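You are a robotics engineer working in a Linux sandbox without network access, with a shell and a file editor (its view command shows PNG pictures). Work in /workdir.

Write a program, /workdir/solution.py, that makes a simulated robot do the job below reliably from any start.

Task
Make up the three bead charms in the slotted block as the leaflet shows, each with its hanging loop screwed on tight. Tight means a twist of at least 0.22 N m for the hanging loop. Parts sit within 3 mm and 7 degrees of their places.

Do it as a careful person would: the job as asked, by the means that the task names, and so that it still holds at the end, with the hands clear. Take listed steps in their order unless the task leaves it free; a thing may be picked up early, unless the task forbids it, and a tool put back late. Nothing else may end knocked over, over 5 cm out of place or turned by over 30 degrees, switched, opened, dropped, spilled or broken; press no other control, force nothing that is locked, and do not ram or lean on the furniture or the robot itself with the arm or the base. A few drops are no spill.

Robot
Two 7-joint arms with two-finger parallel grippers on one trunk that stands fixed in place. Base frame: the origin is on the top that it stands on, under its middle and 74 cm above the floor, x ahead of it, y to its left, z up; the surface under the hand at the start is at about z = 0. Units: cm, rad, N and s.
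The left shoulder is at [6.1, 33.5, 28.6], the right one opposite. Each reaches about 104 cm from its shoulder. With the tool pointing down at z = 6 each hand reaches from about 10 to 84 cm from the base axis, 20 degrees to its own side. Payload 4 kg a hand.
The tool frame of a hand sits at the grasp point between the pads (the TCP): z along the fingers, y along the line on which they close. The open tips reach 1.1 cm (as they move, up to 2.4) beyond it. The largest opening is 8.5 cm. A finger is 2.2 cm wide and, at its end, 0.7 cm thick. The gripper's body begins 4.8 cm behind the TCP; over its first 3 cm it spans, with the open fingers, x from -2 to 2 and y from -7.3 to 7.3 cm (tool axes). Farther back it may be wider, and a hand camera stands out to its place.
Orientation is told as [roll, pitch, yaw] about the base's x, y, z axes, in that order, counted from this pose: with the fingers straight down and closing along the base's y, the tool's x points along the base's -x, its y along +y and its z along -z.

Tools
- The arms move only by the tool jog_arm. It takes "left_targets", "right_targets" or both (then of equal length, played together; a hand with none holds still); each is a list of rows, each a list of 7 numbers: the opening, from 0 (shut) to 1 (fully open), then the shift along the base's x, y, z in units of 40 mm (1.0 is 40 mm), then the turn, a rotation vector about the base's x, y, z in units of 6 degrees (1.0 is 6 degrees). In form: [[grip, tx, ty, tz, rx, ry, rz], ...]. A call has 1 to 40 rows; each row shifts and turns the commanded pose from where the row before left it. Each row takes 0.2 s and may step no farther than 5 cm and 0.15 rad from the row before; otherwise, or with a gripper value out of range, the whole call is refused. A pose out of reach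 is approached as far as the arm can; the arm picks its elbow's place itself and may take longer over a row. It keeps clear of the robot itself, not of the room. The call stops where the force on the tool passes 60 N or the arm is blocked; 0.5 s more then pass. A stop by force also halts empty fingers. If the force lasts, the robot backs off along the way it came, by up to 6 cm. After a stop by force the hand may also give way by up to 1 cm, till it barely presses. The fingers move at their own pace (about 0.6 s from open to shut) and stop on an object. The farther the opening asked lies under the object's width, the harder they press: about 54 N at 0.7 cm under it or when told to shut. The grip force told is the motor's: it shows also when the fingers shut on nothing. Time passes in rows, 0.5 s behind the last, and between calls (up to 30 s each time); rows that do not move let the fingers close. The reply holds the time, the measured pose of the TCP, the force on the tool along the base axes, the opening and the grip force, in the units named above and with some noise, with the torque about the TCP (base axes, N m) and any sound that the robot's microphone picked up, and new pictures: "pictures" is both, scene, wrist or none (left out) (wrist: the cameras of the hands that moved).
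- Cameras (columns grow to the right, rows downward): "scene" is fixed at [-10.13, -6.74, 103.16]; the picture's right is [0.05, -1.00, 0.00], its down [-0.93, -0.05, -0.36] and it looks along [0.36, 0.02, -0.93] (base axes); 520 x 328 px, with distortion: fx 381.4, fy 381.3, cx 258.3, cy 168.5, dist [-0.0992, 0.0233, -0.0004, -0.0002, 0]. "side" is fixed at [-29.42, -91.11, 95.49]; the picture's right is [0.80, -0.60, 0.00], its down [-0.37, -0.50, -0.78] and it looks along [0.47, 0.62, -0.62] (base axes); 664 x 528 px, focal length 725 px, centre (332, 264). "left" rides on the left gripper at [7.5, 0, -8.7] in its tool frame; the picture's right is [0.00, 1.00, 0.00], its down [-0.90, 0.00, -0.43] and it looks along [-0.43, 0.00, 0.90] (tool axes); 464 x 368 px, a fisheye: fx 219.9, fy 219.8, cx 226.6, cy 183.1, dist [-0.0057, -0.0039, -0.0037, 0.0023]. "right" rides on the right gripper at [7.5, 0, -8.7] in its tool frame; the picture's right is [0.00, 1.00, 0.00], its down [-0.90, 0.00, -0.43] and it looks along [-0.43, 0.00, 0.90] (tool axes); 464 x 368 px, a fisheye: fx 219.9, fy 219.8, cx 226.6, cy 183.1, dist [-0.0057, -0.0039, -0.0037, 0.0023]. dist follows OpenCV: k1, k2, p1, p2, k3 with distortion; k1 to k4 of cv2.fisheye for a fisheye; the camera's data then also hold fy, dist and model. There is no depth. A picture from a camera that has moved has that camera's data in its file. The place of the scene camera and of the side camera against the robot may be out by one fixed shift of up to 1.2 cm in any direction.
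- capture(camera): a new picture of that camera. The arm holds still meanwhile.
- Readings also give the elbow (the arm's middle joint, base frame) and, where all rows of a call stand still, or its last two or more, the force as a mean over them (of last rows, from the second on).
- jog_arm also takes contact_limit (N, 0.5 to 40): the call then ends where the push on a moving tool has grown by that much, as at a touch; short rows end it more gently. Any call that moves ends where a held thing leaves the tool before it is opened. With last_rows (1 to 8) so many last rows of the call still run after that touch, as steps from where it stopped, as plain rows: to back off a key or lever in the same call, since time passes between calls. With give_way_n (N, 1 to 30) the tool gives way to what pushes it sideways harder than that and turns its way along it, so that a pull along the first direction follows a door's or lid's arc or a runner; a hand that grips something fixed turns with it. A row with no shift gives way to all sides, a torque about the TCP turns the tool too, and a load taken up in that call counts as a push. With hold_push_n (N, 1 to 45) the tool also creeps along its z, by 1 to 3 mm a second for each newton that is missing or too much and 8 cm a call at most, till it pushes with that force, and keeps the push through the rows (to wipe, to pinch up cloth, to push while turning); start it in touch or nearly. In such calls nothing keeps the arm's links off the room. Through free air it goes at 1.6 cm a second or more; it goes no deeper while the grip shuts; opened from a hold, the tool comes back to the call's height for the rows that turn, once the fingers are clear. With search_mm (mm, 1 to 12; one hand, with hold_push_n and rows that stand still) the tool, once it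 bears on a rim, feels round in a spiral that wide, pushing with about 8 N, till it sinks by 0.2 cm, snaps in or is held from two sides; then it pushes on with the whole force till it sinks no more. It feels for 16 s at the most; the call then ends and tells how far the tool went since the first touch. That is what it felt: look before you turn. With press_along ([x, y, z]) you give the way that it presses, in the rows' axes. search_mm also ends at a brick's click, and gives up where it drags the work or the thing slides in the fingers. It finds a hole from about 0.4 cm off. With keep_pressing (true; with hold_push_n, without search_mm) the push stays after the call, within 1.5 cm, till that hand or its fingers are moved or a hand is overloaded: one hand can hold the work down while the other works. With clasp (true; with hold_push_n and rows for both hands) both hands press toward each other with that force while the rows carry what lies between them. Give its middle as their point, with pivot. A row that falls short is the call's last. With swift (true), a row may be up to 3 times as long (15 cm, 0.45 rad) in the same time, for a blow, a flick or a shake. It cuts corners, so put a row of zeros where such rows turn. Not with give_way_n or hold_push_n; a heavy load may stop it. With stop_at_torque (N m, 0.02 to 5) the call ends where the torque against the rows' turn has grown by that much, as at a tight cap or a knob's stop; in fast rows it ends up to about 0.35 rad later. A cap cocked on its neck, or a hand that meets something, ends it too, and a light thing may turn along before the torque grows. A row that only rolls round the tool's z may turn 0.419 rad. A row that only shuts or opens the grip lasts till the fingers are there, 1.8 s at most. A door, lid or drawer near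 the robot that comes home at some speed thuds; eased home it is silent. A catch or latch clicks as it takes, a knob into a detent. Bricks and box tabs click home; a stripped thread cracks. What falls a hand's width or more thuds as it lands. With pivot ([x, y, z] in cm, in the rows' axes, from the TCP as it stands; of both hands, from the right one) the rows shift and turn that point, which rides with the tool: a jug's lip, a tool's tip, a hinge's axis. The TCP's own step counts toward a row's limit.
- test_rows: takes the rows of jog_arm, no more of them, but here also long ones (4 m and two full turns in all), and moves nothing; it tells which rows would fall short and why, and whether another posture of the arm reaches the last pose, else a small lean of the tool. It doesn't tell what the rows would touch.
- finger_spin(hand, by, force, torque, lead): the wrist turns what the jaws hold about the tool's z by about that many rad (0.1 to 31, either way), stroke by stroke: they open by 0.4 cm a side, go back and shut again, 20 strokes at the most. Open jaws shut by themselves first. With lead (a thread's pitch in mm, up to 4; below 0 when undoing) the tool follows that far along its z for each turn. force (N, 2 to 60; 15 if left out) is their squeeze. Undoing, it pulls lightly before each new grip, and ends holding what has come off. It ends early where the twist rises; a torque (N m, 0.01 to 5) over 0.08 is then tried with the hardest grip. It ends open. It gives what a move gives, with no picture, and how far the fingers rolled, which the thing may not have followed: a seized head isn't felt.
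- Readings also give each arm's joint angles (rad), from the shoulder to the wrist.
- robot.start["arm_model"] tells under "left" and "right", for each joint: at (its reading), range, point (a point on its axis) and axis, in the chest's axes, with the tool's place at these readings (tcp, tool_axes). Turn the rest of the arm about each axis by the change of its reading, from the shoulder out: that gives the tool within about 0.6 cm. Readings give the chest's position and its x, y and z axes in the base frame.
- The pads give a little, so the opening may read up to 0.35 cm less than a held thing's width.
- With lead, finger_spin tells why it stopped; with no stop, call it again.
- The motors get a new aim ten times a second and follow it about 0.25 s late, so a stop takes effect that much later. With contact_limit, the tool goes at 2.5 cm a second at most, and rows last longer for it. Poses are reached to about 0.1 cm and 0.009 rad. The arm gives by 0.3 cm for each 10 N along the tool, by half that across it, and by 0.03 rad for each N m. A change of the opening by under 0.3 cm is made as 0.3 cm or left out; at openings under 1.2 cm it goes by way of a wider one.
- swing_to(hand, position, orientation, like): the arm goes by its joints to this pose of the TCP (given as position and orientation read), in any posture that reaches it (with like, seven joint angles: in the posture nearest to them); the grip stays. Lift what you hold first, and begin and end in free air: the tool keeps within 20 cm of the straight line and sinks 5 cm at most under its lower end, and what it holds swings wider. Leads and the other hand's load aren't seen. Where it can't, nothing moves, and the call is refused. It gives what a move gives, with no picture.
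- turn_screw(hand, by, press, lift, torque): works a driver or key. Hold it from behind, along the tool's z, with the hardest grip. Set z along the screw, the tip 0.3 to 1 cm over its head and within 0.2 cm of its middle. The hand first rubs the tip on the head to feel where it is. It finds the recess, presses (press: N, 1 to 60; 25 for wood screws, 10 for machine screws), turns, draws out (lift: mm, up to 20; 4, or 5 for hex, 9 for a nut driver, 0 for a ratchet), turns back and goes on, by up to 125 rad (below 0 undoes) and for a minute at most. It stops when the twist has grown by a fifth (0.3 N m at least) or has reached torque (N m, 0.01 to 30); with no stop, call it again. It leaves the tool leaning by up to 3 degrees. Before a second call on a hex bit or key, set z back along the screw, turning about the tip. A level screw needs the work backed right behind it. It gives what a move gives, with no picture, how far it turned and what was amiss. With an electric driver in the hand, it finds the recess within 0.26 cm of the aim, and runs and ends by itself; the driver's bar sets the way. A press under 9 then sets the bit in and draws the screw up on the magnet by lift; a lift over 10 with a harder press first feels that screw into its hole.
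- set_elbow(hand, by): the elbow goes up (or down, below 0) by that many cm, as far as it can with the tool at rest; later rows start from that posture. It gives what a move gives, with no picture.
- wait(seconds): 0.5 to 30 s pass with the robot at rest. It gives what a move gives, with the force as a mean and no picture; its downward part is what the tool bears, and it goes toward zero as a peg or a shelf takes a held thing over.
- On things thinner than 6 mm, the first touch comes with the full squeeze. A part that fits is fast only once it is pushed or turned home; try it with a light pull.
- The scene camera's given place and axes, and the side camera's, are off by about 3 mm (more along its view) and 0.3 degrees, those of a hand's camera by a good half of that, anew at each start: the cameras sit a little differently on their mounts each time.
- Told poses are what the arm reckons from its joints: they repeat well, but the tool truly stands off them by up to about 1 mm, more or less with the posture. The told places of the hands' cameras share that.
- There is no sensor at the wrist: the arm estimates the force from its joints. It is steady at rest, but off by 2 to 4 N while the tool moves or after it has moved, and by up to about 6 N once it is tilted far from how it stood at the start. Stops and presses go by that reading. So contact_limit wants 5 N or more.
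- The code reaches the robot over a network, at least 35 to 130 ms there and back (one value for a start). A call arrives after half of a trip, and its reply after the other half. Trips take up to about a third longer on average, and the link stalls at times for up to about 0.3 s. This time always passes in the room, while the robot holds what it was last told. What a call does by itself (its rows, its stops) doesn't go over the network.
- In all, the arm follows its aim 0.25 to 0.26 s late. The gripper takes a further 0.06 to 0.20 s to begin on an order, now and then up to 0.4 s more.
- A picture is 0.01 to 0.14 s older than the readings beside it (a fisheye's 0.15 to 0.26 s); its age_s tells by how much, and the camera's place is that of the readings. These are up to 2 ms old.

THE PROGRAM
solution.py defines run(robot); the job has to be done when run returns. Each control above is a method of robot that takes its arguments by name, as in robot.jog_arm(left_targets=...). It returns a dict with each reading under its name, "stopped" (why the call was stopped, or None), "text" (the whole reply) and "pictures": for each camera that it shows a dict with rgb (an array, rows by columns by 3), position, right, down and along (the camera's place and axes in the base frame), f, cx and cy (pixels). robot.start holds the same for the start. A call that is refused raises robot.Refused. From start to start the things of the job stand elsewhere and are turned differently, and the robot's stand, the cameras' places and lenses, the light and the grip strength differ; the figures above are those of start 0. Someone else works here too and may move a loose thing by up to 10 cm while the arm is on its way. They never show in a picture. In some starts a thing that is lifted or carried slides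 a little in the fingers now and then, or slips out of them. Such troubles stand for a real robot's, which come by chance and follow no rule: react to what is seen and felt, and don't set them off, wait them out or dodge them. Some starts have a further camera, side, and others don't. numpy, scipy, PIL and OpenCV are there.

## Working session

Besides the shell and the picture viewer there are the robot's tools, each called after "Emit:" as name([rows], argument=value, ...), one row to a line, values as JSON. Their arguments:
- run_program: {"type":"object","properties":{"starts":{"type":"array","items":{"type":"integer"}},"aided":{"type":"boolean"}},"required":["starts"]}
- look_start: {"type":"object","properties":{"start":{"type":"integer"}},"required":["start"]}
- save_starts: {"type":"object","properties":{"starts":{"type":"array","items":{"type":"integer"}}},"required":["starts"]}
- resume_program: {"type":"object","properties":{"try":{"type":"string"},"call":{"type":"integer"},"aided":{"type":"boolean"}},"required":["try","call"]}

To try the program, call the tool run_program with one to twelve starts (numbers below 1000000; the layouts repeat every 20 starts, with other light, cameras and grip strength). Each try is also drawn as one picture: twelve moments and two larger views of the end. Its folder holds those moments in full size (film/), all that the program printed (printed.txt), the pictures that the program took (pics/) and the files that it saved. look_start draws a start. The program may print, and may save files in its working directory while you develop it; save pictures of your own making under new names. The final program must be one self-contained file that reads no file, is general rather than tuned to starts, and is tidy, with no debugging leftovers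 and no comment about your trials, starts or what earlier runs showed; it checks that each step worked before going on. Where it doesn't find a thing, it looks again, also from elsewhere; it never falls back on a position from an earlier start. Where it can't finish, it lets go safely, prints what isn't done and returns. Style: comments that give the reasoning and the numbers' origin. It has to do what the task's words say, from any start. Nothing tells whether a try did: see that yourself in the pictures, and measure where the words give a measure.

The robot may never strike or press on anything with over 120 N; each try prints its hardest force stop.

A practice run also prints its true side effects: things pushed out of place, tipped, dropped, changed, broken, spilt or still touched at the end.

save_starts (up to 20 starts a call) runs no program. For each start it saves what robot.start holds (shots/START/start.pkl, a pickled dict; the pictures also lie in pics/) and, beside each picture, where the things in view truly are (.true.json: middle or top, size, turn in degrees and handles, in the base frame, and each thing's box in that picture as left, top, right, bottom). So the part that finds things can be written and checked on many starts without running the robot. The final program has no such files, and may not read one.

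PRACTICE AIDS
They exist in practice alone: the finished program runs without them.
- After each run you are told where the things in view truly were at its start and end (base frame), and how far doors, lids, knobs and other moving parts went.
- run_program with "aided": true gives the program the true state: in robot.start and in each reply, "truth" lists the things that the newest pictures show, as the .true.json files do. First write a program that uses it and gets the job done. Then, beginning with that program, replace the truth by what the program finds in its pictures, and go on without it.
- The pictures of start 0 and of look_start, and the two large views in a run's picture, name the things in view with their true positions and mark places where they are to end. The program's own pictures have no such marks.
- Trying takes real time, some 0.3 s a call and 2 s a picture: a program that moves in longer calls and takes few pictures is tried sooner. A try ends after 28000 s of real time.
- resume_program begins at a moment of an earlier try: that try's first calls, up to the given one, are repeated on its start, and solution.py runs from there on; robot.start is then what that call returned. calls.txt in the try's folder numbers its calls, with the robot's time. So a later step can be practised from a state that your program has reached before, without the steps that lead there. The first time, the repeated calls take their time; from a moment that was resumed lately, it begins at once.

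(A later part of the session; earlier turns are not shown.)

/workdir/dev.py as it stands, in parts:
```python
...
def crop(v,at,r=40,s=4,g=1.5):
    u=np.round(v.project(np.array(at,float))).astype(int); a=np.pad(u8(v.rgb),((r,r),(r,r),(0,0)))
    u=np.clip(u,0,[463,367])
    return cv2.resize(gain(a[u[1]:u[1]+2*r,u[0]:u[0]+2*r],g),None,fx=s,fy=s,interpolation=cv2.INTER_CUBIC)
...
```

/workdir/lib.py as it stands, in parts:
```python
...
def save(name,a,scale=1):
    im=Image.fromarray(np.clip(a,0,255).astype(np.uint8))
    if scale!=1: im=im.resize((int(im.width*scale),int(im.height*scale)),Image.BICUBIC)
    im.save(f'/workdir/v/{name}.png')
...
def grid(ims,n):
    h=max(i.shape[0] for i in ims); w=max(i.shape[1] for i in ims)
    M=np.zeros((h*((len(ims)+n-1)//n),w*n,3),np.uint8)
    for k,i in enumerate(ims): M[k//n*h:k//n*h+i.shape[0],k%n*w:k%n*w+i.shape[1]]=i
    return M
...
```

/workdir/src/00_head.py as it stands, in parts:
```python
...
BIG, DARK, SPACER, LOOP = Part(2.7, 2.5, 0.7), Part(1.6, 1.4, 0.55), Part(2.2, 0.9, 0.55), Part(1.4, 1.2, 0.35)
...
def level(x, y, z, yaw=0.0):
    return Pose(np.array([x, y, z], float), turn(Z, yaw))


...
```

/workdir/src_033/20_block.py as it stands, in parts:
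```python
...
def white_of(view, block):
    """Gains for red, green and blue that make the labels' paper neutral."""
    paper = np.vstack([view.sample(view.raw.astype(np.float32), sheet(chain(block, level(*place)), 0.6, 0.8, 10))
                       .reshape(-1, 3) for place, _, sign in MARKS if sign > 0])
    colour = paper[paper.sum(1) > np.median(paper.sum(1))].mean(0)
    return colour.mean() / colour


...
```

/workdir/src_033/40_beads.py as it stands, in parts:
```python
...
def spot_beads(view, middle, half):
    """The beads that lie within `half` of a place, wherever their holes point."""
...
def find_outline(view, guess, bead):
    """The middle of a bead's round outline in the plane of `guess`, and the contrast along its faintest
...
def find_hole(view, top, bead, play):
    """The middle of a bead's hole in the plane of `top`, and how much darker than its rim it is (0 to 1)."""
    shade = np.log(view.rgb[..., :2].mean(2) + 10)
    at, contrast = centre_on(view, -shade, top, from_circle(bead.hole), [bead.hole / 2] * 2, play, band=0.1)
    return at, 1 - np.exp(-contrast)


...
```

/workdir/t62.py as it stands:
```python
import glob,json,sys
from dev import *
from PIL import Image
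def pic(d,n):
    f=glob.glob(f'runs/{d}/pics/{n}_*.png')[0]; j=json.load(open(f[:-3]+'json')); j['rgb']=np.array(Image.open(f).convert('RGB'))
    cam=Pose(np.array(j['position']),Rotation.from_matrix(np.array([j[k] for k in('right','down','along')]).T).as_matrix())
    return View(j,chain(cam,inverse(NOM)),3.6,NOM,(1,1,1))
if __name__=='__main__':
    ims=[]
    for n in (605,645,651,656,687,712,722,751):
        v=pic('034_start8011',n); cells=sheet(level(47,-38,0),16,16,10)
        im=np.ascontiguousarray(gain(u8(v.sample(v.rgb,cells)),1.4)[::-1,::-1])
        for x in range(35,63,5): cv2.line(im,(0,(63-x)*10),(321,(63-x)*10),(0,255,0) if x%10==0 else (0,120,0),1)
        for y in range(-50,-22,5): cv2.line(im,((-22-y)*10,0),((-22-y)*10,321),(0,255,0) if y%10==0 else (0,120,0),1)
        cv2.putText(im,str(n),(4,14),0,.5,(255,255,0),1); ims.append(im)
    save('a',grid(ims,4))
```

Emit:
run_program(starts=[140,141,142,143,144,145,146,147,148,149])

```text
start 140: the program ran to its end; ended at 2070 s after 1069 calls; force stops 0; side effects: none; picture: runs/036_start140/film.png
truly, at the start (base frame, cm): charm bar middle [32.0, 32.3, 2.2], turned -89.0 degrees; dark wooden bead middle [26.7, -22.6, 1.2], turned 160.0 degrees; confetti bead middle [21.2, -17.8, 1.8], turned -180.0 degrees; spacer disc middle [32.2, -27.4, 1.0], turned -160.0 degrees; confetti bead middle [21.2, -32.2, 1.8], turned -140.0 degrees; charm bar middle [32.0, 26.4, 2.2], turned -89.0 degrees; dark wooden bead middle [21.2, -27.4, 1.2], turned -150.0 degrees; confetti bead middle [32.2, -22.6, 1.8], turned -130.0 degrees; spacer disc middle [26.7, -17.8, 1.0], turned -110.0 degrees; confetti bead middle [26.7, -32.2, 1.8], turned -90.0 degrees; charm bar middle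 [32.1, 20.6, 2.2], turned -89.0 degrees; dark wooden bead middle [32.2, -32.2, 1.2], turned -100.0 degrees; confetti bead middle [26.7, -27.4, 1.8], turned -80.0 degrees; spacer disc middle [21.2, -22.6, 1.0], turned -60.0 degrees; confetti bead middle [32.2, -17.8, 1.8], turned -40.0 degrees; hanging loop middle [23.3, 32.1, 1.9], turned -64.0 degrees
truly, at the end (base frame, cm): charm bar middle [27.7, 7.5, 6.3], turned -92.0 degrees; dark wooden bead middle [27.7, 7.5, 4.5], turned -174.0 degrees; confetti bead middle [27.7, 7.6, 6.4], turned 156.0 degrees; spacer disc middle [27.7, -5.4, 8.1], turned -165.0 degrees; confetti bead middle [27.7, 7.5, 9.8], turned -40.0 degrees; charm bar middle [27.7, 1.0, 6.3], turned -92.0 degrees; dark wooden bead middle [27.6, 1.0, 4.5], turned -117.0 degrees; confetti bead middle [27.6, 1.0, 6.4], turned -124.0 degrees; spacer disc middle [27.6, 0.9, 8.1], turned -93.0 degrees; confetti bead middle [27.6, 0.9, 9.8], turned 29.0 degrees; charm bar middle [27.7, -5.4, 6.3], turned -93.0 degrees; dark wooden bead middle [27.7, -5.5, 4.5], turned -100.0 degrees; confetti bead middle [27.7, -5.4, 6.4], turned -55.0 degrees; spacer disc middle [27.6, 7.5, 8.1], turned -30.0 degrees; confetti bead middle [27.7, -5.4, 9.8], turned -56.0 degrees; hanging loop middle [27.7, 0.9, 12.6], turned -92.0 degrees
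Charm 2, bar: it did not go into the slot.
All three charms are made up, with their loops screwed on tight.

start 141: the program ran to its end; ended at 1845 s after 1034 calls; force stops 0; side effects: none; picture: runs/036_start141/film.png
truly, at the start (base frame, cm): charm bar middle [34.7, 21.4, 2.2], turned -85.0 degrees; dark wooden bead middle [31.7, -32.6, 1.2], turned 160.0 degrees; confetti bead middle [26.2, -27.8, 1.8], turned -180.0 degrees; spacer disc middle [37.2, -37.4, 1.0], turned -160.0 degrees; confetti bead middle [26.2, -42.2, 1.8], turned -140.0 degrees; charm bar middle [35.2, 15.6, 2.2], turned -85.0 degrees; dark wooden bead middle [26.2, -37.4, 1.2], turned -150.0 degrees; confetti bead middle [37.2, -32.6, 1.8], turned -130.0 degrees; spacer disc middle [31.7, -27.8, 1.0], turned -110.0 degrees; confetti bead middle [31.7, -42.2, 1.8], turned -90.0 degrees; charm bar middle [35.7, 9.7, 2.2], turned -85.0 degrees; dark wooden bead middle [37.2, -42.2, 1.2], turned -100.0 degrees; confetti bead middle [31.7, -37.4, 1.8], turned -80.0 degrees; spacer disc middle [26.2, -32.6, 1.0], turned -60.0 degrees; confetti bead middle [37.2, -27.8, 1.8], turned -40.0 degrees; hanging loop middle [26.1, 20.6, 1.9], turned -60.0 degrees
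truly, at the end (base frame, cm): charm bar middle [32.7, -2.5, 6.3], turned -92.0 degrees; dark wooden bead middle [32.8, -2.5, 4.5], turned 171.0 degrees; confetti bead middle [32.7, -2.5, 6.4], turned -172.0 degrees; spacer disc middle [32.7, -15.5, 8.1], turned -71.0 degrees; confetti bead middle [32.7, -2.6, 9.8], turned -42.0 degrees; charm bar middle [32.7, -9.0, 6.3], turned -92.0 degrees; dark wooden bead middle [32.7, -9.0, 4.5], turned -107.0 degrees; confetti bead middle [32.7, -9.0, 6.4], turned -42.0 degrees; spacer disc middle [32.7, -8.9, 8.1], turned -122.0 degrees; confetti bead middle [32.7, -9.1, 9.8], turned 7.0 degrees; charm bar middle [32.7, -15.5, 6.3], turned -91.0 degrees; dark wooden bead middle [32.7, -15.5, 4.5], turned -24.0 degrees; confetti bead middle [32.7, -15.5, 6.4], turned 6.0 degrees; spacer disc middle [32.7, -2.5, 8.1], turned -12.0 degrees; confetti bead middle [32.7, -15.5, 9.8], turned -63.0 degrees; hanging loop middle [32.7, -9.1, 12.6], turned -92.0 degrees
Charm 1, dark: it has slid in the fingers.
Charm 1, dark: the jaws did not get it.
All three charms are made up, with their loops screwed on tight.

start 142: the program ran to its end; ended at 1801 s after 1049 calls; force stops 0; side effects: none; picture: runs/036_start142/film.png
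truly, at the start (base frame, cm): charm bar middle [39.6, 31.0, 2.2], turned -90.0 degrees; dark wooden bead middle [36.7, -22.6, 1.2], turned 160.0 degrees; confetti bead middle [31.2, -17.8, 1.8], turned -180.0 degrees; spacer disc middle [42.2, -27.4, 1.0], turned -160.0 degrees; confetti bead middle [31.2, -32.2, 1.8], turned -140.0 degrees; charm bar middle [39.6, 25.1, 2.2], turned -90.0 degrees; dark wooden bead middle [32.9, -26.3, 1.2], turned 16.0 degrees; confetti bead middle [42.2, -22.6, 1.8], turned -130.0 degrees; spacer disc middle [36.7, -17.8, 1.0], turned -110.0 degrees; confetti bead middle [36.7, -32.2, 1.8], turned -90.0 degrees; charm bar middle [39.6, 19.3, 2.2], turned -90.0 degrees; dark wooden bead middle [42.2, -32.2, 1.2], turned -100.0 degrees; confetti bead middle [36.7, -27.4, 1.8], turned -80.0 degrees; spacer disc middle [31.2, -22.6, 1.0], turned -60.0 degrees; confetti bead middle [42.2, -17.8, 1.8], turned -40.0 degrees; hanging loop middle [30.9, 30.9, 1.9], turned -65.0 degrees
truly, at the end (base frame, cm): charm bar middle [37.7, 7.5, 6.3], turned -93.0 degrees; dark wooden bead middle [37.7, 7.5, 4.5], turned -171.0 degrees; confetti bead middle [37.7, 7.6, 6.4], turned 165.0 degrees; spacer disc middle [37.6, -5.5, 8.1], turned 168.0 degrees; confetti bead middle [37.7, 7.6, 9.8], turned -153.0 degrees; charm bar middle [37.7, 1.0, 6.3], turned -92.0 degrees; dark wooden bead middle [37.7, 1.0, 4.5], turned 46.0 degrees; confetti bead middle [37.7, 1.1, 6.4], turned -134.0 degrees; spacer disc middle [37.7, 1.0, 8.1], turned -120.0 degrees; confetti bead middle [37.7, 1.0, 9.8], turned -104.0 degrees; charm bar middle [37.7, -5.5, 6.3], turned -91.0 degrees; dark wooden bead middle [37.6, -5.5, 4.5], turned -123.0 degrees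; confetti bead middle [37.6, -5.5, 6.4], turned -69.0 degrees; spacer disc middle [37.7, 7.6, 8.1], turned -35.0 degrees; confetti bead middle [37.7, -5.4, 9.8], turned -82.0 degrees; hanging loop middle [37.7, 0.9, 12.6], turned -92.0 degrees
Charm 3, bar: it did not go into the slot.
All three charms are made up, with their loops screwed on tight.

start 143: the program ran to its end; ended at 1793 s after 1085 calls; force stops 0; side effects: none; picture: runs/036_start143/film.png
truly, at the start (base frame, cm): charm bar middle [39.4, 32.9, 2.2], turned -90.0 degrees; dark wooden bead middle [36.7, -22.6, 1.2], turned 160.0 degrees; confetti bead middle [31.2, -17.8, 1.8], turned -180.0 degrees; spacer disc middle [42.2, -27.4, 1.0], turned -160.0 degrees; confetti bead middle [30.9, -40.3, 1.3], turned 60.0 degrees; charm bar middle [39.4, 27.0, 2.2], turned -90.0 degrees; dark wooden bead middle [31.2, -27.4, 1.2], turned -150.0 degrees; confetti bead middle [42.2, -22.6, 1.8], turned -130.0 degrees; spacer disc middle [36.7, -17.8, 1.0], turned -110.0 degrees; confetti bead middle [36.7, -32.2, 1.8], turned -90.0 degrees; charm bar middle [39.4, 21.2, 2.2], turned -90.0 degrees; dark wooden bead middle [42.2, -32.2, 1.2], turned -100.0 degrees; confetti bead middle [36.7, -27.4, 1.8], turned -80.0 degrees; spacer disc middle [31.2, -22.6, 1.0], turned -60.0 degrees; confetti bead middle [42.2, -17.8, 1.8], turned -40.0 degrees; hanging loop middle [30.7, 32.8, 1.9], turned -65.0 degrees
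truly, at the end (base frame, cm): charm bar middle [37.7, 7.6, 6.3], turned -93.0 degrees; dark wooden bead middle [37.7, 7.5, 4.5], turned -174.0 degrees; confetti bead middle [37.7, 7.5, 6.4], turned 160.0 degrees; spacer disc middle [37.7, -5.5, 8.1], turned -175.0 degrees; confetti bead middle [37.7, 7.5, 9.8], turned 119.0 degrees; charm bar middle [37.7, 1.1, 6.3], turned -93.0 degrees; dark wooden bead middle [37.7, -5.6, 4.5], turned -113.0 degrees; confetti bead middle [37.8, 1.1, 6.4], turned -133.0 degrees; spacer disc middle [37.7, 1.1, 8.1], turned -113.0 degrees; confetti bead middle [37.7, 1.1, 9.8], turned -102.0 degrees; charm bar middle [37.7, -5.5, 6.3], turned -93.0 degrees; dark wooden bead middle [37.7, 1.1, 4.5], turned -94.0 degrees; confetti bead middle [37.7, -5.4, 6.4], turned -54.0 degrees; spacer disc middle [37.8, 7.5, 8.1], turned -42.0 degrees; confetti bead middle [37.7, -5.4, 9.8], turned -53.0 degrees; hanging loop middle [37.7, -5.6, 12.6], turned -93.0 degrees
Charm 1, bar: it did not go into the slot.
All three charms are made up, with their loops screwed on tight.

start 144: the program ran to its end; ended at 1835 s after 1019 calls; force stops 0; side effects: none; picture: runs/036_start144/film.png
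truly, at the start (base frame, cm): charm bar middle [29.7, 44.0, 2.2], turned -87.0 degrees; dark wooden bead middle [26.7, -12.6, 1.2], turned 160.0 degrees; confetti bead middle [21.2, -7.8, 1.8], turned -180.0 degrees; spacer disc middle [32.2, -17.4, 1.0], turned -160.0 degrees; confetti bead middle [22.3, -33.8, 1.3], turned 161.0 degrees; charm bar middle [30.1, 38.2, 2.2], turned -87.0 degrees; dark wooden bead middle [22.8, -16.7, 1.2], turned 169.0 degrees; confetti bead middle [32.2, -12.6, 1.8], turned -130.0 degrees; spacer disc middle [26.7, -7.8, 1.0], turned -110.0 degrees; confetti bead middle [26.7, -22.2, 1.8], turned -90.0 degrees; charm bar middle [30.4, 32.4, 2.2], turned -87.0 degrees; dark wooden bead middle [32.2, -22.2, 1.2], turned -100.0 degrees; confetti bead middle [26.7, -17.4, 1.8], turned -80.0 degrees; spacer disc middle [21.2, -12.6, 1.0], turned -60.0 degrees; confetti bead middle [32.2, -7.8, 1.8], turned -40.0 degrees; hanging loop middle [21.1, 43.5, 1.9], turned -62.0 degrees
truly, at the end (base frame, cm): charm bar middle [27.7, 11.0, 6.3], turned -91.0 degrees; dark wooden bead middle [27.7, 17.6, 4.5], turned -166.0 degrees; confetti bead middle [27.7, 17.6, 6.4], turned -176.0 degrees; spacer disc middle [27.6, 4.5, 8.1], turned -159.0 degrees; confetti bead middle [27.7, 17.6, 9.8], turned -133.0 degrees; charm bar middle [27.7, 17.5, 6.3], turned -91.0 degrees; dark wooden bead middle [27.6, 11.0, 4.5], turned 171.0 degrees; confetti bead middle [27.6, 11.0, 6.4], turned -121.0 degrees; spacer disc middle [27.6, 11.1, 8.1], turned -102.0 degrees; confetti bead middle [27.6, 11.1, 9.8], turned -102.0 degrees; charm bar middle [27.7, 4.5, 6.3], turned -92.0 degrees; dark wooden bead middle [27.7, 4.6, 4.5], turned -114.0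 degrees; confetti bead middle [27.7, 4.6, 6.4], turned -65.0 degrees; spacer disc middle [27.7, 17.6, 8.1], turned -45.0 degrees; confetti bead middle [27.7, 4.6, 9.8], turned -40.0 degrees; hanging loop middle [27.7, 4.6, 12.6], turned 88.0 degrees
All three charms are made up, with their loops screwed on tight.

start 145: the program ran to its end; ended at 2467 s after 1285 calls; force stops 0; side effects: none; picture: runs/036_start145/film.png
truly, at the start (base frame, cm): charm bar middle [32.9, 32.8, 2.2], turned -99.0 degrees; dark wooden bead middle [27.1, -21.8, 1.2], turned 163.0 degrees; confetti bead middle [21.4, -17.2, 1.8], turned -177.0 degrees; spacer disc middle [32.8, -26.3, 1.0], turned -157.0 degrees; confetti bead middle [22.1, -31.6, 1.8], turned -137.0 degrees; charm bar middle [32.0, 27.1, 2.2], turned -99.0 degrees; dark wooden bead middle [21.0, -43.9, 0.7], turned 21.0 degrees; confetti bead middle [32.6, -21.5, 1.8], turned -127.0 degrees; spacer disc middle [26.9, -17.0, 1.0], turned -107.0 degrees; confetti bead middle [27.5, -31.3, 1.8], turned -87.0 degrees; charm bar middle [31.0, 21.3, 2.2], turned -99.0 degrees; dark wooden bead middle [33.0, -31.1, 1.2], turned -97.0 degrees; confetti bead middle [27.3, -26.6, 1.8], turned -77.0 degrees; spacer disc middle [21.6, -22.0, 1.0], turned -57.0 degrees; confetti bead middle [32.4, -16.7, 1.8], turned -37.0 degrees; hanging loop middle [24.4, 34.2, 1.9], turned -74.0 degrees
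truly, at the end (base frame, cm): charm bar middle [27.7, 7.5, 6.3], turned -92.0 degrees; dark wooden bead middle [27.7, 7.6, 4.5], turned -171.0 degrees; confetti bead middle [27.7, 7.4, 6.4], turned 160.0 degrees; spacer disc middle [27.7, 1.0, 8.1], turned -150.0 degrees; confetti bead middle [27.7, 7.5, 9.8], turned -40.0 degrees; charm bar middle [27.7, 1.0, 6.3], turned -92.0 degrees; dark wooden bead middle [27.6, -5.5, 4.5], turned 25.0 degrees; confetti bead middle [27.6, 1.0, 6.4], turned -119.0 degrees; spacer disc middle [27.6, -5.6, 8.1], turned -120.0 degrees; confetti bead middle [27.7, 1.0, 9.8], turned 10.0 degrees; charm bar middle [27.7, -5.5, 6.3], turned -92.0 degrees; dark wooden bead middle [27.7, 1.0, 4.5], turned -99.0 degrees; confetti bead middle [27.7, -5.6, 6.4], turned -50.0 degrees; spacer disc middle [27.7, 7.4, 8.1], turned -40.0 degrees; confetti bead middle [27.6, -5.6, 9.8], turned -58.0 degrees; hanging loop middle [27.7, -5.4, 12.6], turned 88.0 degrees
Charm 3, loop: it slipped out of the fingers.
Charm 3, loop: it has to be put down upright and within reach.
Charm 3, loop: it has to be put down upright and within reach.
Charm 3, loop: it has to be put down upright and within reach.
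Charm 3, loop: it has to be put down upright and within reach.
Charm 3, loop: it has to be put down upright and within reach.
Charm 3, loop: it has to be put down upright and within reach.
Charm 3, loop: it has to be put down upright and within reach.
All three charms are made up, with their loops screwed on tight.

start 146: the program ran to its end; ended at 1736 s after 987 calls; force stops 0; side effects: none; picture: runs/036_start146/film.png
truly, at the start (base frame, cm): charm bar middle [36.3, 23.7, 2.2], turned -93.0 degrees; dark wooden bead middle [31.7, -32.6, 1.2], turned 160.0 degrees; confetti bead middle [26.2, -27.8, 1.8], turned -180.0 degrees; spacer disc middle [37.2, -37.4, 1.0], turned -160.0 degrees; confetti bead middle [26.2, -42.2, 1.8], turned -140.0 degrees; charm bar middle [35.9, 17.8, 2.2], turned -93.0 degrees; dark wooden bead middle [26.2, -37.4, 1.2], turned -150.0 degrees; confetti bead middle [37.2, -32.6, 1.8], turned -130.0 degrees; spacer disc middle [31.7, -27.8, 1.0], turned -110.0 degrees; confetti bead middle [31.7, -42.2, 1.8], turned -90.0 degrees; charm bar middle [35.6, 12.0, 2.2], turned -93.0 degrees; dark wooden bead middle [37.2, -42.2, 1.2], turned -100.0 degrees; confetti bead middle [31.7, -37.4, 1.8], turned -80.0 degrees; spacer disc middle [26.2, -32.6, 1.0], turned -60.0 degrees; confetti bead middle [37.2, -27.8, 1.8], turned -40.0 degrees; hanging loop middle [27.6, 24.1, 1.9], turned -68.0 degrees
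truly, at the end (base frame, cm): charm bar middle [32.7, -2.5, 6.3], turned -93.0 degrees; dark wooden bead middle [32.7, -2.5, 4.5], turned -146.0 degrees; confetti bead middle [32.7, -2.5, 6.4], turned -165.0 degrees; spacer disc middle [32.7, -15.6, 8.1], turned -134.0 degrees; confetti bead middle [32.7, -2.4, 9.8], turned -42.0 degrees; charm bar middle [32.7, -9.0, 6.3], turned -93.0 degrees; dark wooden bead middle [32.7, -9.1, 4.5], turned -107.0 degrees; confetti bead middle [32.7, -9.1, 6.4], turned -157.0 degrees; spacer disc middle [32.7, -9.1, 8.1], turned -135.0 degrees; confetti bead middle [32.7, -9.1, 9.8], turned -6.0 degrees; charm bar middle [32.7, -15.5, 6.3], turned -93.0 degrees; dark wooden bead middle [32.7, -15.6, 4.5], turned -8.0 degrees; confetti bead middle [32.7, -15.6, 6.4], turned -33.0 degrees; spacer disc middle [32.7, -2.4, 8.1], turned -8.0 degrees; confetti bead middle [32.7, -15.6, 9.8], turned -63.0 degrees; hanging loop middle [32.7, -15.6, 12.6], turned -93.0 degrees
All three charms are made up, with their loops screwed on tight.

start 147: the program ran to its end; ended at 2141 s after 1073 calls; force stops 0; side effects: none; picture: runs/036_start147/film.png
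truly, at the start (base frame, cm): charm bar middle [30.4, 32.1, 2.2], turned -90.0 degrees; dark wooden bead middle [26.7, -22.6, 1.2], turned 160.0 degrees; confetti bead middle [21.2, -17.8, 1.8], turned -180.0 degrees; spacer disc middle [32.2, -27.4, 1.0], turned -160.0 degrees; confetti bead middle [21.2, -32.2, 1.8], turned -140.0 degrees; charm bar middle [30.5, 26.2, 2.2], turned -90.0 degrees; dark wooden bead middle [21.2, -27.4, 1.2], turned -150.0 degrees; confetti bead middle [32.2, -22.6, 1.8], turned -130.0 degrees; spacer disc middle [26.7, -17.8, 1.0], turned -110.0 degrees; confetti bead middle [26.7, -32.2, 1.8], turned -90.0 degrees; charm bar middle [30.5, 20.4, 2.2], turned -90.0 degrees; dark wooden bead middle [32.2, -32.2, 1.2], turned -100.0 degrees; confetti bead middle [26.7, -27.4, 1.8], turned -80.0 degrees; spacer disc middle [21.2, -22.6, 1.0], turned -60.0 degrees; confetti bead middle [32.2, -17.8, 1.8], turned -40.0 degrees; hanging loop middle [21.8, 32.0, 1.9], turned -65.0 degrees
truly, at the end (base frame, cm): charm bar middle [27.7, 7.5, 6.3], turned -93.0 degrees; dark wooden bead middle [27.7, 7.5, 4.5], turned -174.0 degrees; confetti bead middle [27.7, 7.6, 6.4], turned 162.0 degrees; spacer disc middle [27.8, 7.5, 8.1], turned -157.0 degrees; confetti bead middle [27.8, 7.5, 9.8], turned -46.0 degrees; charm bar middle [27.7, 1.1, 6.3], turned -93.0 degrees; dark wooden bead middle [27.7, 1.0, 4.5], turned -123.0 degrees; confetti bead middle [27.6, 1.1, 6.4], turned -125.0 degrees; spacer disc middle [27.6, 1.1, 8.1], turned -105.0 degrees; confetti bead middle [27.6, 1.0, 9.8], turned 15.0 degrees; charm bar middle [27.7, -5.5, 6.3], turned -90.0 degrees; dark wooden bead middle [27.7, -5.6, 4.5], turned -105.0 degrees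; confetti bead middle [27.8, -5.5, 6.5], turned -50.0 degrees; spacer disc middle [21.2, -22.6, 1.0], turned -60.0 degrees; confetti bead middle [32.2, -17.8, 1.8], turned -40.0 degrees; hanging loop middle [27.7, 1.0, 12.6], turned -93.0 degrees
Not done: charm 3 from its part 4 (spacer) on, as it was not found.

start 148: the program ran to its end; ended at 1805 s after 987 calls; force stops 0; side effects: none; picture: runs/036_start148/film.png
truly, at the start (base frame, cm): charm bar middle [29.7, 40.6, 2.2], turned -91.0 degrees; dark wooden bead middle [27.6, -12.5, 1.2], turned 148.0 degrees; confetti bead middle [23.2, -6.6, 1.8], turned 168.0 degrees; spacer disc middle [31.9, -18.3, 1.0], turned -172.0 degrees; confetti bead middle [20.2, -20.7, 1.8], turned -152.0 degrees; charm bar middle [29.6, 34.8, 2.2], turned -91.0 degrees; dark wooden bead middle [21.2, -26.7, 0.7], turned 131.0 degrees; confetti bead middle [33.0, -13.7, 1.8], turned -142.0 degrees; spacer disc middle [28.6, -7.8, 1.0], turned -122.0 degrees; confetti bead middle [25.5, -21.9, 1.8], turned -102.0 degrees; charm bar middle [29.5, 28.9, 2.2], turned -91.0 degrees; dark wooden bead middle [30.9, -23.0, 1.2], turned -112.0 degrees; confetti bead middle [26.6, -17.2, 1.8], turned -92.0 degrees; spacer disc middle [22.2, -11.3, 1.0], turned -72.0 degrees; confetti bead middle [34.0, -9.0, 1.8], turned -52.0 degrees; hanging loop middle [21.0, 40.7, 1.9], turned -66.0 degrees
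truly, at the end (base frame, cm): charm bar middle [27.7, 17.5, 6.3], turned -93.0 degrees; dark wooden bead middle [27.6, 17.5, 4.5], turned 168.0 degrees; confetti bead middle [27.7, 17.5, 6.4], turned 164.0 degrees; spacer disc middle [27.7, 4.5, 8.1], turned -166.0 degrees; confetti bead middle [27.7, 17.5, 9.8], turned -156.0 degrees; charm bar middle [27.7, 11.0, 6.3], turned -92.0 degrees; dark wooden bead middle [27.7, 4.4, 4.5], turned 34.0 degrees; confetti bead middle [27.7, 11.1, 6.4], turned -133.0 degrees; spacer disc middle [27.7, 11.1, 8.1], turned -113.0 degrees; confetti bead middle [27.7, 11.1, 9.8], turned -108.0 degrees; charm bar middle [27.7, 4.5, 6.3], turned -93.0 degrees; dark wooden bead middle [27.7, 11.0, 4.5], turned -81.0 degrees; confetti bead middle [27.7, 4.5, 6.4], turned -75.0 degrees; spacer disc middle [27.7, 17.6, 8.1], turned -56.0 degrees; confetti bead middle [27.7, 4.5, 9.8], turned -46.0 degrees; hanging loop middle [27.7, 11.1, 12.6], turned 89.0 degrees
All three charms are made up, with their loops screwed on tight.

start 149: the program ran to its end; ended at 1843 s after 1016 calls; force stops 0; side effects: none; picture: runs/036_start149/film.png
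truly, at the start (base frame, cm): charm bar middle [32.5, 38.5, 2.2], turned -94.0 degrees; dark wooden bead middle [26.7, -17.6, 1.2], turned 160.0 degrees; confetti bead middle [21.2, -12.8, 1.8], turned -180.0 degrees; spacer disc middle [32.2, -22.4, 1.0], turned -160.0 degrees; confetti bead middle [21.2, -27.2, 1.8], turned -140.0 degrees; charm bar middle [32.1, 32.6, 2.2], turned -94.0 degrees; dark wooden bead middle [21.1, -35.0, 0.7], turned -166.0 degrees; confetti bead middle [32.2, -17.6, 1.8], turned -130.0 degrees; spacer disc middle [26.7, -12.8, 1.0], turned -110.0 degrees; confetti bead middle [26.7, -27.2, 1.8], turned -90.0 degrees; charm bar middle [31.6, 26.8, 2.2], turned -94.0 degrees; dark wooden bead middle [32.2, -27.2, 1.2], turned -100.0 degrees; confetti bead middle [26.7, -22.4, 1.8], turned -80.0 degrees; spacer disc middle [21.2, -17.6, 1.0], turned -60.0 degrees; confetti bead middle [32.2, -12.8, 1.8], turned -40.0 degrees; hanging loop middle [23.9, 39.1, 1.9], turned -69.0 degrees
truly, at the end (base frame, cm): charm bar middle [27.7, 12.5, 6.3], turned -93.0 degrees; dark wooden bead middle [27.6, 12.5, 4.5], turned 178.0 degrees; confetti bead middle [27.8, 12.5, 6.4], turned 177.0 degrees; spacer disc middle [27.7, -0.4, 8.1], turned -147.0 degrees; confetti bead middle [27.7, 12.6, 9.8], turned -163.0 degrees; charm bar middle [27.7, 6.0, 6.3], turned -93.0 degrees; dark wooden bead middle [27.6, -0.4, 4.5], turned -177.0 degrees; confetti bead middle [27.7, 5.9, 6.4], turned -121.0 degrees; spacer disc middle [27.7, 5.9, 8.1], turned -104.0 degrees; confetti bead middle [27.7, 5.9, 9.8], turned 26.0 degrees; charm bar middle [27.7, -0.4, 6.3], turned -92.0 degrees; dark wooden bead middle [27.7, 5.9, 4.5], turned -110.0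 degrees; confetti bead middle [27.7, -0.5, 6.4], turned -50.0 degrees; spacer disc middle [27.7, 12.5, 8.1], turned -43.0 degrees; confetti bead middle [27.6, -0.4, 9.8], turned -38.0 degrees; hanging loop middle [27.7, -0.5, 12.6], turned -94.0 degrees
All three charms are made up, with their loops screwed on tight.
```

```bash
cd /workdir; cat src/40_beads.py; cat src/10_view.py; ls runs/036_start147/pics/*.png | sed 's/.*\///; s/.png//' | tr '\n' ' '
```

```text
# ---------------------------------------------------------------- finding the beads

Sighting = namedtuple('Sighting', 'at name strength')


def sectors(grid, count):
    """Masks that cut a grid about its middle like a cake."""
    number = np.floor(np.arctan2(grid[..., 1], grid[..., 0]) / (2 * np.pi) * count) % count
    return [number == k for k in range(count)]


def spot_beads(view, middle, half):
    """The beads that lie within `half` of a place, wherever their holes point."""
    per_cm = 8
    cells = sheet(level(*middle[:2], 1.3), half + 4, half + 4, per_cm)
    rgb, seen = view.sample(view.rgb, cells), view.sample(view.clear, cells)
    grid = sheet(level(0, 0, 0), 2.4, 2.4, per_cm)
    radius = np.linalg.norm(grid, axis=-1)

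    def mean(image, mask):
        return cv2.filter2D(image, -1, np.float32(mask / mask.sum()))

    def tops(score, least, name):
        in_sight = mean(seen, radius < PARTS[name].width / 2 + 0.3) > 0.95
        return [Sighting(cells[i, j], name, float(score[i, j] / least))
                for i, j in peaks(score * in_sight, least, 1.5 * per_cm)]

    def stands_out(image, bead):
        """By how much a disc exceeds its surroundings on nearly every side; an edge does so on half at most."""
        edge = bead.width / 2
        inner, outer = (radius > 0.45 * edge) & (radius < 0.9 * edge), (radius > edge + 0.1) & (radius < edge + 0.6)
        steps = [mean(image, inner & sector) - mean(image, outer & sector) for sector in sectors(grid, 10)]
        return np.sort(steps, axis=0)[1:4].mean(0)

    # The big beads are told by their colour.
    hue, saturation, value = cv2.split(cv2.cvtColor(cv2.GaussianBlur(rgb, (0, 0), 0.6), cv2.COLOR_RGB2HSV))
    saturation *= value / (value + 4)       # the hue of black is noise
    big = []
    for name, (low, high, rich, least) in COLOURS.items():
        match = np.clip(np.minimum(hue - low, high - hue) / 6 + 0.5, 0, 1)
        match *= np.clip((saturation - rich) / 0.1 + 0.5, 0, 1)
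        big += tops(mean(match, radius < 1.4) - mean(match, (radius > 1.8) & (radius < 2.4)), least, name)

    # A spacer is white on any ground. A dark bead is browner than the mat, and has less green
    # in its brown than the table, the rails and the brass have; shadows change neither.
    red, green, blue = cv2.split(np.log(rgb + 12))
    tint, ruddy = mean(red - blue, radius < 0.7), (red + blue) / 2 - green
    around = np.sort([mean(ruddy, (radius > 1.0) & (radius < 1.6) & sector) for sector in sectors(grid, 8)], axis=0)
    ruddy = mean(ruddy, radius < 0.7)
    brown = (tint > 0.08) & (tint < 0.6) & (ruddy > 0.025)
    small = tops(stands_out(blue, SPACER) * (np.abs(tint) < 0.25), 0.16, 'spacer')
    on_mat, on_wood = stands_out(red - blue, DARK) / 0.15, (ruddy - around[4:7].mean(0)) / 0.022
    small += tops(np.maximum(on_mat, on_wood) * brown, 1, 'dark')

    beads = []      # the big ones come first, as their flecks would pass for small ones
    for group in (big, small):
        for sighting in sorted(group, key=lambda s: -s.strength):
            if all(apart(sighting.at, other.at) > 0.42 * (PARTS[sighting.name].width + PARTS[other.name].width)
                   for other in beads):
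                beads.append(sighting)
    return [bead for bead in beads if np.abs(bead.at - middle)[:2].max() <= half]


def find_outline(view, guess, bead):
    """The middle of a bead's round outline in the plane of `guess`, and the contrast along its faintest
    stretch but one. The root makes every side count, so that a hard shadow does not draw it away."""
    per_cm, half, play = 20, bead.width / 2 + 0.3, 0.3      # spot_beads is good to 0.2 cm
    grid = sheet(level(0, 0, 0), half, half, per_cm)
    kernel = edge_kernel(from_circle(bead.width)(grid), 0.08)
    channels = cv2.split(view.sample(view.colours(), sheet(guess, half + play, half + play, per_cm)))
    edges = np.array([np.linalg.norm([cv2.matchTemplate(channel, balanced(kernel * sector), cv2.TM_CCORR)
                                      for channel in channels], axis=0) for sector in sectors(grid, 12)])
    i, j = np.unravel_index(np.sqrt(edges).sum(0).argmax(), edges.shape[1:])
    shift = (np.array([i, j]) - (edges.shape[1] - 1) / 2) / per_cm
    return guess.at + guess.axes[:, :2] @ shift, np.sort(edges[:, i, j])[1]


def find_hole(view, top, bead, play):
    """The middle of a bead's hole in the plane of `top`, and how much darker than its rim it is (0 to 1)."""
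    shade = np.log(view.rgb[..., :2].mean(2) + 10)
    at, contrast = centre_on(view, -shade, top, from_circle(bead.hole), [bead.hole / 2] * 2, play, band=0.1)
    return at, 1 - np.exp(-contrast)


def hole_directions():
    """Directions 3 degrees apart, from upright to level."""
    return np.array([turn(Z, bearing) @ turn(Y, tilt) @ Z for tilt in range(0, 91, 3)
                     for bearing in np.arange(0, 360, 3 / max(np.sin(np.radians(tilt)), 0.05))])


def mouths(view, middle, bead, axes):
    """For each direction of a bead's hole, how much the nearer end looks like its mouth: dark, in a
    lighter lip that on a big bead is a brass eyelet. A mouth in full view counts about 1, a fleck half that."""
    sight = (view.camera.at - middle) / np.linalg.norm(view.camera.at - middle)
    axes = axes * np.where(axes @ sight < 0, -1, 1)[:, None]
    across = np.cross(axes, sight + 1e-3)
    across /= np.linalg.norm(across, axis=1, keepdims=True)
    turns = np.linspace(0, 2 * np.pi, 12, endpoint=False)[None, :, None]
    spokes = across[:, None] * np.cos(turns) + np.cross(axes, across)[:, None] * np.sin(turns)

    def ring(image, radius, sunk=0.0):
        return view.sample(image, middle + (0.47 * bead.height - sunk) * axes[:, None] + radius * spokes)

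    def all_round(steps):
        return np.sort(steps, axis=1)[:, 1:7].mean(1)

    red, green, blue = cv2.split(np.log(view.rgb + 12))
    lip = bead.hole / 2 + 0.17
    score = all_round(ring(red + green, lip) - ring(red + green, 0.2 * bead.hole)) / 2
    if bead is BIG:
        gold = np.exp(-0.5 * ((red - green - 0.2) / 0.12) ** 2) * np.clip((green - blue - 0.15) / 0.4, 0, 1)
        score += 0.7 * all_round(ring(gold, lip) - ring(gold, 1.0, 0.35))
    return score.clip(0) * np.minimum(axes @ sight / 0.4, 1) * ring(view.clear, lip).min(1)


class Ground:
    """What a loose part lies on and how much room there is about it, from a view down on it."""
    PER_CM, HALF = 10, 7

    def __init__(self, view, shape, pose, block):
        self.corner = pose.at[:2] - self.HALF
        cells = sheet(level(*pose.at[:2], 1.0), self.HALF, self.HALF, self.PER_CM)
        aside = self.distance(view.sample(view.cover(shape, pose), cells) > 0.5)
        red, green, blue = cv2.split(view.sample(np.log(cv2.GaussianBlur(view.rgb, (0, 0), 1.2) + 12), cells))
        seen = (view.sample(view.clear, cells) > 0.99) & (aside > 0.3)
        near = (aside > 0.45) & (aside < 0.85)
        mat = seen & (np.abs(red - blue + 0.1) < 0.22)      # a bluish grey; wood has 30 % more red than blue
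        on_mat = mat[near].mean() > 0.22
        # Things differ from the ground in colour or by being lighter; what is only darker is a shadow.
        looks = np.dstack([red - blue, red + blue - 2 * green, green])
        tint, ruddy, light = cv2.split(looks - np.median(looks[near & (mat == on_mat)], axis=0))
        taken = seen & ((np.hypot(tint, ruddy) > 0.2) | (on_mat & (light > 0.7)))
        if not on_mat:      # a tray's rim is wood like the table, and 1 cm wide
            taken |= (self.distance(mat & (aside > 0.7)) < 1.0) & (aside > 0.05)
        x, y, _ = cv2.split(points_of(inverse(block), cells))
        over_block = (np.abs(x) < BLOCK_SIZE[0] / 2) & (np.abs(y) < BLOCK_SIZE[1] / 2)
        on_block = over_block[len(cells) // 2, len(cells) // 2]
        taken = np.zeros_like(taken) if on_block else taken | over_block
        self.floor = BLOCK_TOP if on_block else TRAY_FLOOR * on_mat
        self.map = np.minimum(self.distance(taken), self.HALF) - self.distance(~taken)

    def distance(self, mask):
        return cv2.distanceTransform(np.uint8(~mask), cv2.DIST_L2, 5) / self.PER_CM

    def room(self, points):
        """How far each point is from anything else; below 0 if it is over something."""
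        cells = np.clip(np.round((points[:, :2] - self.corner) * self.PER_CM), 0, len(self.map) - 1).astype(int)
        return self.map[cells[:, 0], cells[:, 1]]


# ---------------------------------------------------------------- pictures

def gripper_shape(opening):
    """The gripper as its own camera sees it. A shape is a list of convex pieces, each given by its corners."""
    half, tip = opening / 2, finger_reach(opening)
    body = np.vstack([box((-2, 2.2), (-3.2, 3.2), (-4.6,)), box((-3.5, 3.5), (-3.8, 3.8), (-7.5,))])
    pad = box((-1.15, 1.15), (half - 0.05, half + 0.75), (tip - 4.2, tip))
    finger = box((-0.9, 0.9), (half + 0.5, half + 1.5), (tip - 4.2, tip - 1.6))
    links = np.vstack([box((-1.6, 1.6), (half, half + 2.4), (tip - 4.2,)), box((-1.6, 1.6), (1.0, 7.3), (-7.0,)),
                       box((-1.6, 1.6), (5.0 + half / 2,), (-4.9,))])
    return [body] + [piece * (1, side, 1) for piece in (pad, finger, links) for side in (-1, 1)]


class View:
    """A hand camera's picture, with the hand's pose and the camera's mount on the hand."""

    def __init__(self, picture, hand, opening, mount, white):
        self.raw = picture['rgb']
        self.rgb = self.raw.astype(np.float32) * np.float32(white)
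        self.focal = np.array([picture['f'], picture['fy']])
        self.centre = np.array([picture['cx'], picture['cy']])
        self.dist = picture['dist']
        self.hand, self.camera = hand, chain(hand, mount)
        # 1 where the picture shows the table; 0 outside the lens's circle and on what hides it.
        rows, columns = np.indices(self.raw.shape[:2])
        self.clear = np.float32((np.hypot(columns - self.centre[0], rows - self.centre[1]) < 224) & (rows < 330))
        self.hide(gripper_shape(opening), hand)

    def project(self, points, camera=None):
        camera = camera or self.camera
        local = (np.asarray(points, float) - camera.at) @ camera.axes
        radius = np.maximum(np.hypot(local[..., 0], local[..., 1]), 1e-9)
        angle = np.arctan2(radius, local[..., 2])
        bent = angle * np.polyval([*self.dist[::-1], 1.0], np.minimum(angle, 1.2) ** 2)
        return local[..., :2] * (bent / radius)[..., None] * self.focal + self.centre

    def cover(self, shape, pose):
        """1 where a shape is in the picture, and 0 elsewhere."""
        mask = np.zeros_like(self.clear)
        for piece in shape:
            outline = cv2.convexHull(self.project(points_of(pose, piece)).astype(np.float32))
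            cv2.fillConvexPoly(mask, np.round(outline).astype(np.int32), 1)
        return mask

    def hide(self, shape, pose):
        self.clear *= 1 - self.cover(shape, pose)

    def sample(self, image, points):
        pixels = self.project(points).astype(np.float32)
        return cv2.remap(image, pixels[..., 0], pixels[..., 1], cv2.INTER_LINEAR)

    def grey(self):
        return self.rgb.mean(2)

    def colours(self):
        """The log of red, green and blue, with shadows counting for less than changes of colour."""
        shade = np.log(self.rgb + 12)
        return shade - 0.7 * shade.mean(2, keepdims=True)

    def brass(self):
        """How much each pixel looks like brass: about 1 on it, 0.35 on wood and 0 on grey."""
        _, green, blue = cv2.split(cv2.GaussianBlur(self.rgb, (0, 0), 0.6))
        glint = self.raw[..., :2].min(2) > 235      # burnt out, so without a colour of its own
        return np.where(glint, 1.0, 1.7 * (green - blue) / (green + blue + 12)).astype(np.float32)


def sheet(pose, half_x, half_y, per_cm):
    """A grid of points on the x-y plane of a pose, to see a picture as from straight above it."""
    xs, ys = (np.arange(-round(half * per_cm), round(half * per_cm) + 1) / per_cm for half in (half_x, half_y))
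    return pose.at + xs[:, None, None] * pose.axes[:, 0] + ys[None, :, None] * pose.axes[:, 1]


def edge_kernel(outside, band):
    """Inside less outside along an outline; `outside` is each cell's signed distance from it."""
    return balanced(-outside * np.exp(-0.5 * (outside / band) ** 2))


def balanced(kernel):
    return np.where(kernel > 0, kernel / kernel.clip(0).sum(), kernel / (-kernel).clip(0).sum()).astype(np.float32)


def from_rectangle(size):
    return lambda cells: np.max(np.abs(cells[..., :2]) - np.array(size) / 2, axis=-1)


def from_circle(width):
    return lambda cells: np.hypot(cells[..., 0], cells[..., 1]) - width / 2


def centre_on(view, image, guess, outline, half, play, band=0.08):
    """Shifts an outline in the plane of `guess` to where the image is brightest inside it against
    outside. Returns that place and the contrast there, which is 0 if the place is not in sight."""
    per_cm, half = 25, np.asarray(half) + 3 * band
    kernel = edge_kernel(outline(sheet(level(0, 0, 0), *half, per_cm)), band)
    cells = sheet(guess, *(half + play), per_cm)
    score = cv2.matchTemplate(view.sample(image, cells), kernel, cv2.TM_CCORR)
    hidden = cv2.matchTemplate(1 - view.sample(view.clear, cells), np.abs(kernel), cv2.TM_CCORR)
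    i, j = np.unravel_index(np.where(hidden < 0.02, score, -np.inf).argmax(), score.shape)
    if not (0 < i < score.shape[0] - 1 and 0 < j < score.shape[1] - 1):
        return guess.at, 0.0
    shift = np.array([i + vertex(*score[i - 1:i + 2, j]), j + vertex(*score[i, j - 1:j + 2])])
    shift = (shift - (np.array(score.shape) - 1) / 2) / per_cm
    return guess.at + guess.axes[:, :2] @ shift, float(score[i, j])


def vertex(before, at, after):
    """Where the parabola through three even samples has its top, from the middle one."""
    return float(np.clip(0.5 * (before - after) / min(before - 2 * at + after, -1e-9), -0.5, 0.5))


def peaks(score, least, spacing):
    """The cells of a map's separate tops, the highest first."""
    score, found = score.copy(), []
    while score.max() > least and len(found) < 40:
        i, j = np.unravel_index(score.argmax(), score.shape)
        found.append((i, j))
        cv2.circle(score, (int(j), int(i)), int(spacing), float(least), -1)
    return found


def unevenness(view, cells):
    """How far the ground at these points is from being all of one colour: over 0.15 if something lies there."""
    pixels = view.sample(cv2.GaussianBlur(view.colours(), (0, 0), 1.0), cells).reshape(-1, 3)
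    return float(np.percentile(np.linalg.norm(pixels - np.median(pixels, axis=0), axis=1), 96))


def change(before, after, place, half, shift=0.0):
    """How much the colours about a place differ between two views, with the place shifted in the second."""
    cells = sheet(level(*place), half, half, 15)
    return np.abs(after.sample(after.colours(), cells + shift) - before.sample(before.colours(), cells)).mean()


def has_risen(before, after, place):
    """Whether what was at a place has gone up with the hand between two views, rather than stayed."""
    return change(before, after, place, 1.3, after.hand.at - before.hand.at) < change(before, after, place, 1.3)


000_left 000_right 000_scene 000_side 015_left 020_left 025_left 029_left 032_left 036_left 044_right 048_right 051_right 055_right 063_left 068_left 077_left 094_left 1017_left 1022_left 1027_left 1033_left 1057_left 1060_left 106_left 112_left 1138_left 118_left 125_left 142_left 153_left 159_left 165_left 172_left 188_left 198_left 204_right 209_right 229_right 240_right 246_right 251_right 271_right 281_right 286_right 291_right 307_right 317_right 322_right 328_right 349_right 359_right 365_right 370_right 391_right 400_right 406_right 410_right 431_right 442_right 447_right 452_right 468_right 478_right 484_right 489_right 509_right 519_right 524_right 529_right 535_right 540_right 545_right 550_right 556_right 561_right 566_right 569_right 575_right 578_right 583_right 590_right 593_right 597_right 604_left 609_left 615_right 619_right 625_left 631_left 636_left 641_left 646_left 651_left 654_left 660_left 666_right 671_right 676_right 682_right 687_right 692_right 697_right 703_right 708_right 713_right 718_right 724_left 731_right 738_right 745_right 748_right 754_left 760_left 766_right 772_left 776_left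 780_left 785_left 791_left 796_left 801_left 806_left 811_left 817_right 822_right 843_right 853_right 858_right 862_right 883_right 893_right 899_left 904_left 909_left 935_left 938_left 
```

```bash
cd /workdir; cat src/20_block.py | sed -n '/def white_of/,$p'; cat > t68.py <<'E'
from dev import *
from t62 import pic
import json
d='036_start147'; at=np.array([21.2,-22.6,1.0]); ims=[]
blk=level(27.7,1,0); w=white_of(pic(d,'044'),blk); print('white',w)
for n in ('204','442','478','484','519','524','529','535','540','545','550','666','671','676','682','687'):
    v=pic(d,n); v.rgb=v.rgb*np.float32(w)
    if np.linalg.norm(v.camera.at[:2]-at[:2])>20: print(n,'far',v.camera.at); continue
    s=[(b.name,b.at[:2].round(1).tolist(),round(b.strength,2)) for b in spot_beads(v,at,3)]
    mid,r=find_outline(v,level(21.2,-22.6,0.75),SPACER); h=find_hole(v,level(*mid[:2],1.2),SPACER,0.6)
    print(n,v.camera.at,s,'round',round(float(r),2),mid,h)
    im=crop(v,at,50,3,1.0); cv2.putText(im,n,(4,16),0,.55,(255,255,0),1); ims.append(im)
save('a',grid(ims,5))
E
python3 t68.py
```

```text
def white_of(view, block):
    """Gains for red, green and blue that make the labels' paper neutral."""
    paper = np.vstack([view.sample(view.raw.astype(np.float32), sheet(chain(block, level(*place)), 0.6, 0.8, 10))
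                       .reshape(-1, 3) for place, _, sign in MARKS if sign > 0])
    colour = paper[paper.sum(1) > np.median(paper.sum(1))].mean(0)
    return colour.mean() / colour


def adjust(sightings, block, mount, mount_known):
    """Fits the block's pose, and unless it is known the camera's mount, to the marks measured in
    several views. Views at different yaws tell the two apart. Returns both and the misfit in pixels."""
    marks = np.array([place for place, _, _ in MARKS])
    # A camera sits within about 0.17 cm and 0.003 rad of its told place; the arm's height is good to 0.06 cm.
    spread = np.array([5, 5, 0.06, 20] + [0.17] * 3 + [0.003] * 3) * np.where(np.arange(10) > 3, not mount_known, 1)

    def unpack(values):
        step = values * spread
        return (Pose(block.at * (1, 1, 0) + step[:3], turn(Z, step[3]) @ block.axes),
                Pose(mount.at + step[4:7], Rotation.from_rotvec(step[7:]).as_matrix() @ mount.axes))

    def misses(values):
        pose, camera = unpack(values)
        return np.concatenate([view.project(points_of(pose, marks[number]), chain(view.hand, camera)) - pixel
                               for view, pixels in sightings for number, pixel in pixels.items()])

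    values = least_squares(lambda v: np.r_[misses(v) / 0.5, v], np.zeros(10), loss='soft_l1', f_scale=2).x
    return (*unpack(values), 1.5 * np.median(np.abs(misses(values))))


white [0.96 1.01 1.03]
204 [ 26.74 -23.96  24.23] [] round 0.36 [ 20.95 -22.4    0.75] (array([ 21.06, -22.42,   1.2 ]), np.float64(0.667909531199687))
442 far [31.42 -0.9  24.06]
478 far [30.08 11.76 25.1 ]
484 [ 26.73 -23.86  24.06] [] round 0.33 [ 21.   -22.4    0.75] (array([ 21.11, -22.43,   1.2 ]), np.float64(0.6535224449681949))
519 far [30.23  5.3  25.01]
524 [ 26.61 -23.85  24.09] [] round 0.34 [ 20.95 -22.4    0.75] (array([ 21.07, -22.42,   1.2 ]), np.float64(0.6527277259795179))
529 [ 29.82 -22.91  24.18] [] round 0.32 [ 21.05 -22.55   0.75] (array([ 21.2, -22.6,   1.2]), np.float64(0.5334344240666589))
535 [ 16.63 -23.11  24.16] [] round 0.29 [ 21.25 -22.8    0.75] (array([ 21.19, -22.83,   1.2 ]), np.float64(0.6849306607171246))
540 [ 29.71 -39.07  24.08] [] round 0.01 [ 21.45 -22.8    0.75] (array([ 21.45, -22.8 ,   1.2 ]), np.float64(0.0))
545 [29.76 -7.04 24.13] [('spacer', [20.0, -20.1], 1.33)] round 0.01 [ 21.3  -22.9    0.75] (array([ 21.3, -22.9,   1.2]), np.float64(0.0))
550 [ 19.61 -20.01  15.04] [] round 0.32 [ 21.1  -22.9    0.75] (array([ 21.08, -22.87,   1.2 ]), np.float64(0.780422279067704))
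666 [ 26.72 -24.1   18.17] [] round 0.36 [ 20.95 -22.75   0.75] (array([ 21.11, -22.82,   1.2 ]), np.float64(0.6232582933524096))
671 [ 29.6  -22.89  18.2 ] [] round 0.08 [ 20.9  -22.45   0.75] (array([ 20.97, -22.46,   1.2 ]), np.float64(0.7249809778792522))
676 [ 19.8  -22.29  15.04] [] round 0.34 [ 20.95 -22.7    0.75] (array([ 20.92, -22.65,   1.2 ]), np.float64(0.7761772414682))
682 [ 16.63 -23.12  18.13] [] round 0.25 [ 21.25 -22.8    0.75] (array([ 21.17, -22.81,   1.2 ]), np.float64(0.6932295851018725))
687 [ 29.67 -38.94  18.27] [] round 0.02 [ 21.5  -22.85   0.75] (array([ 21.5 , -22.85,   1.2 ]), np.float64(0.0))
```

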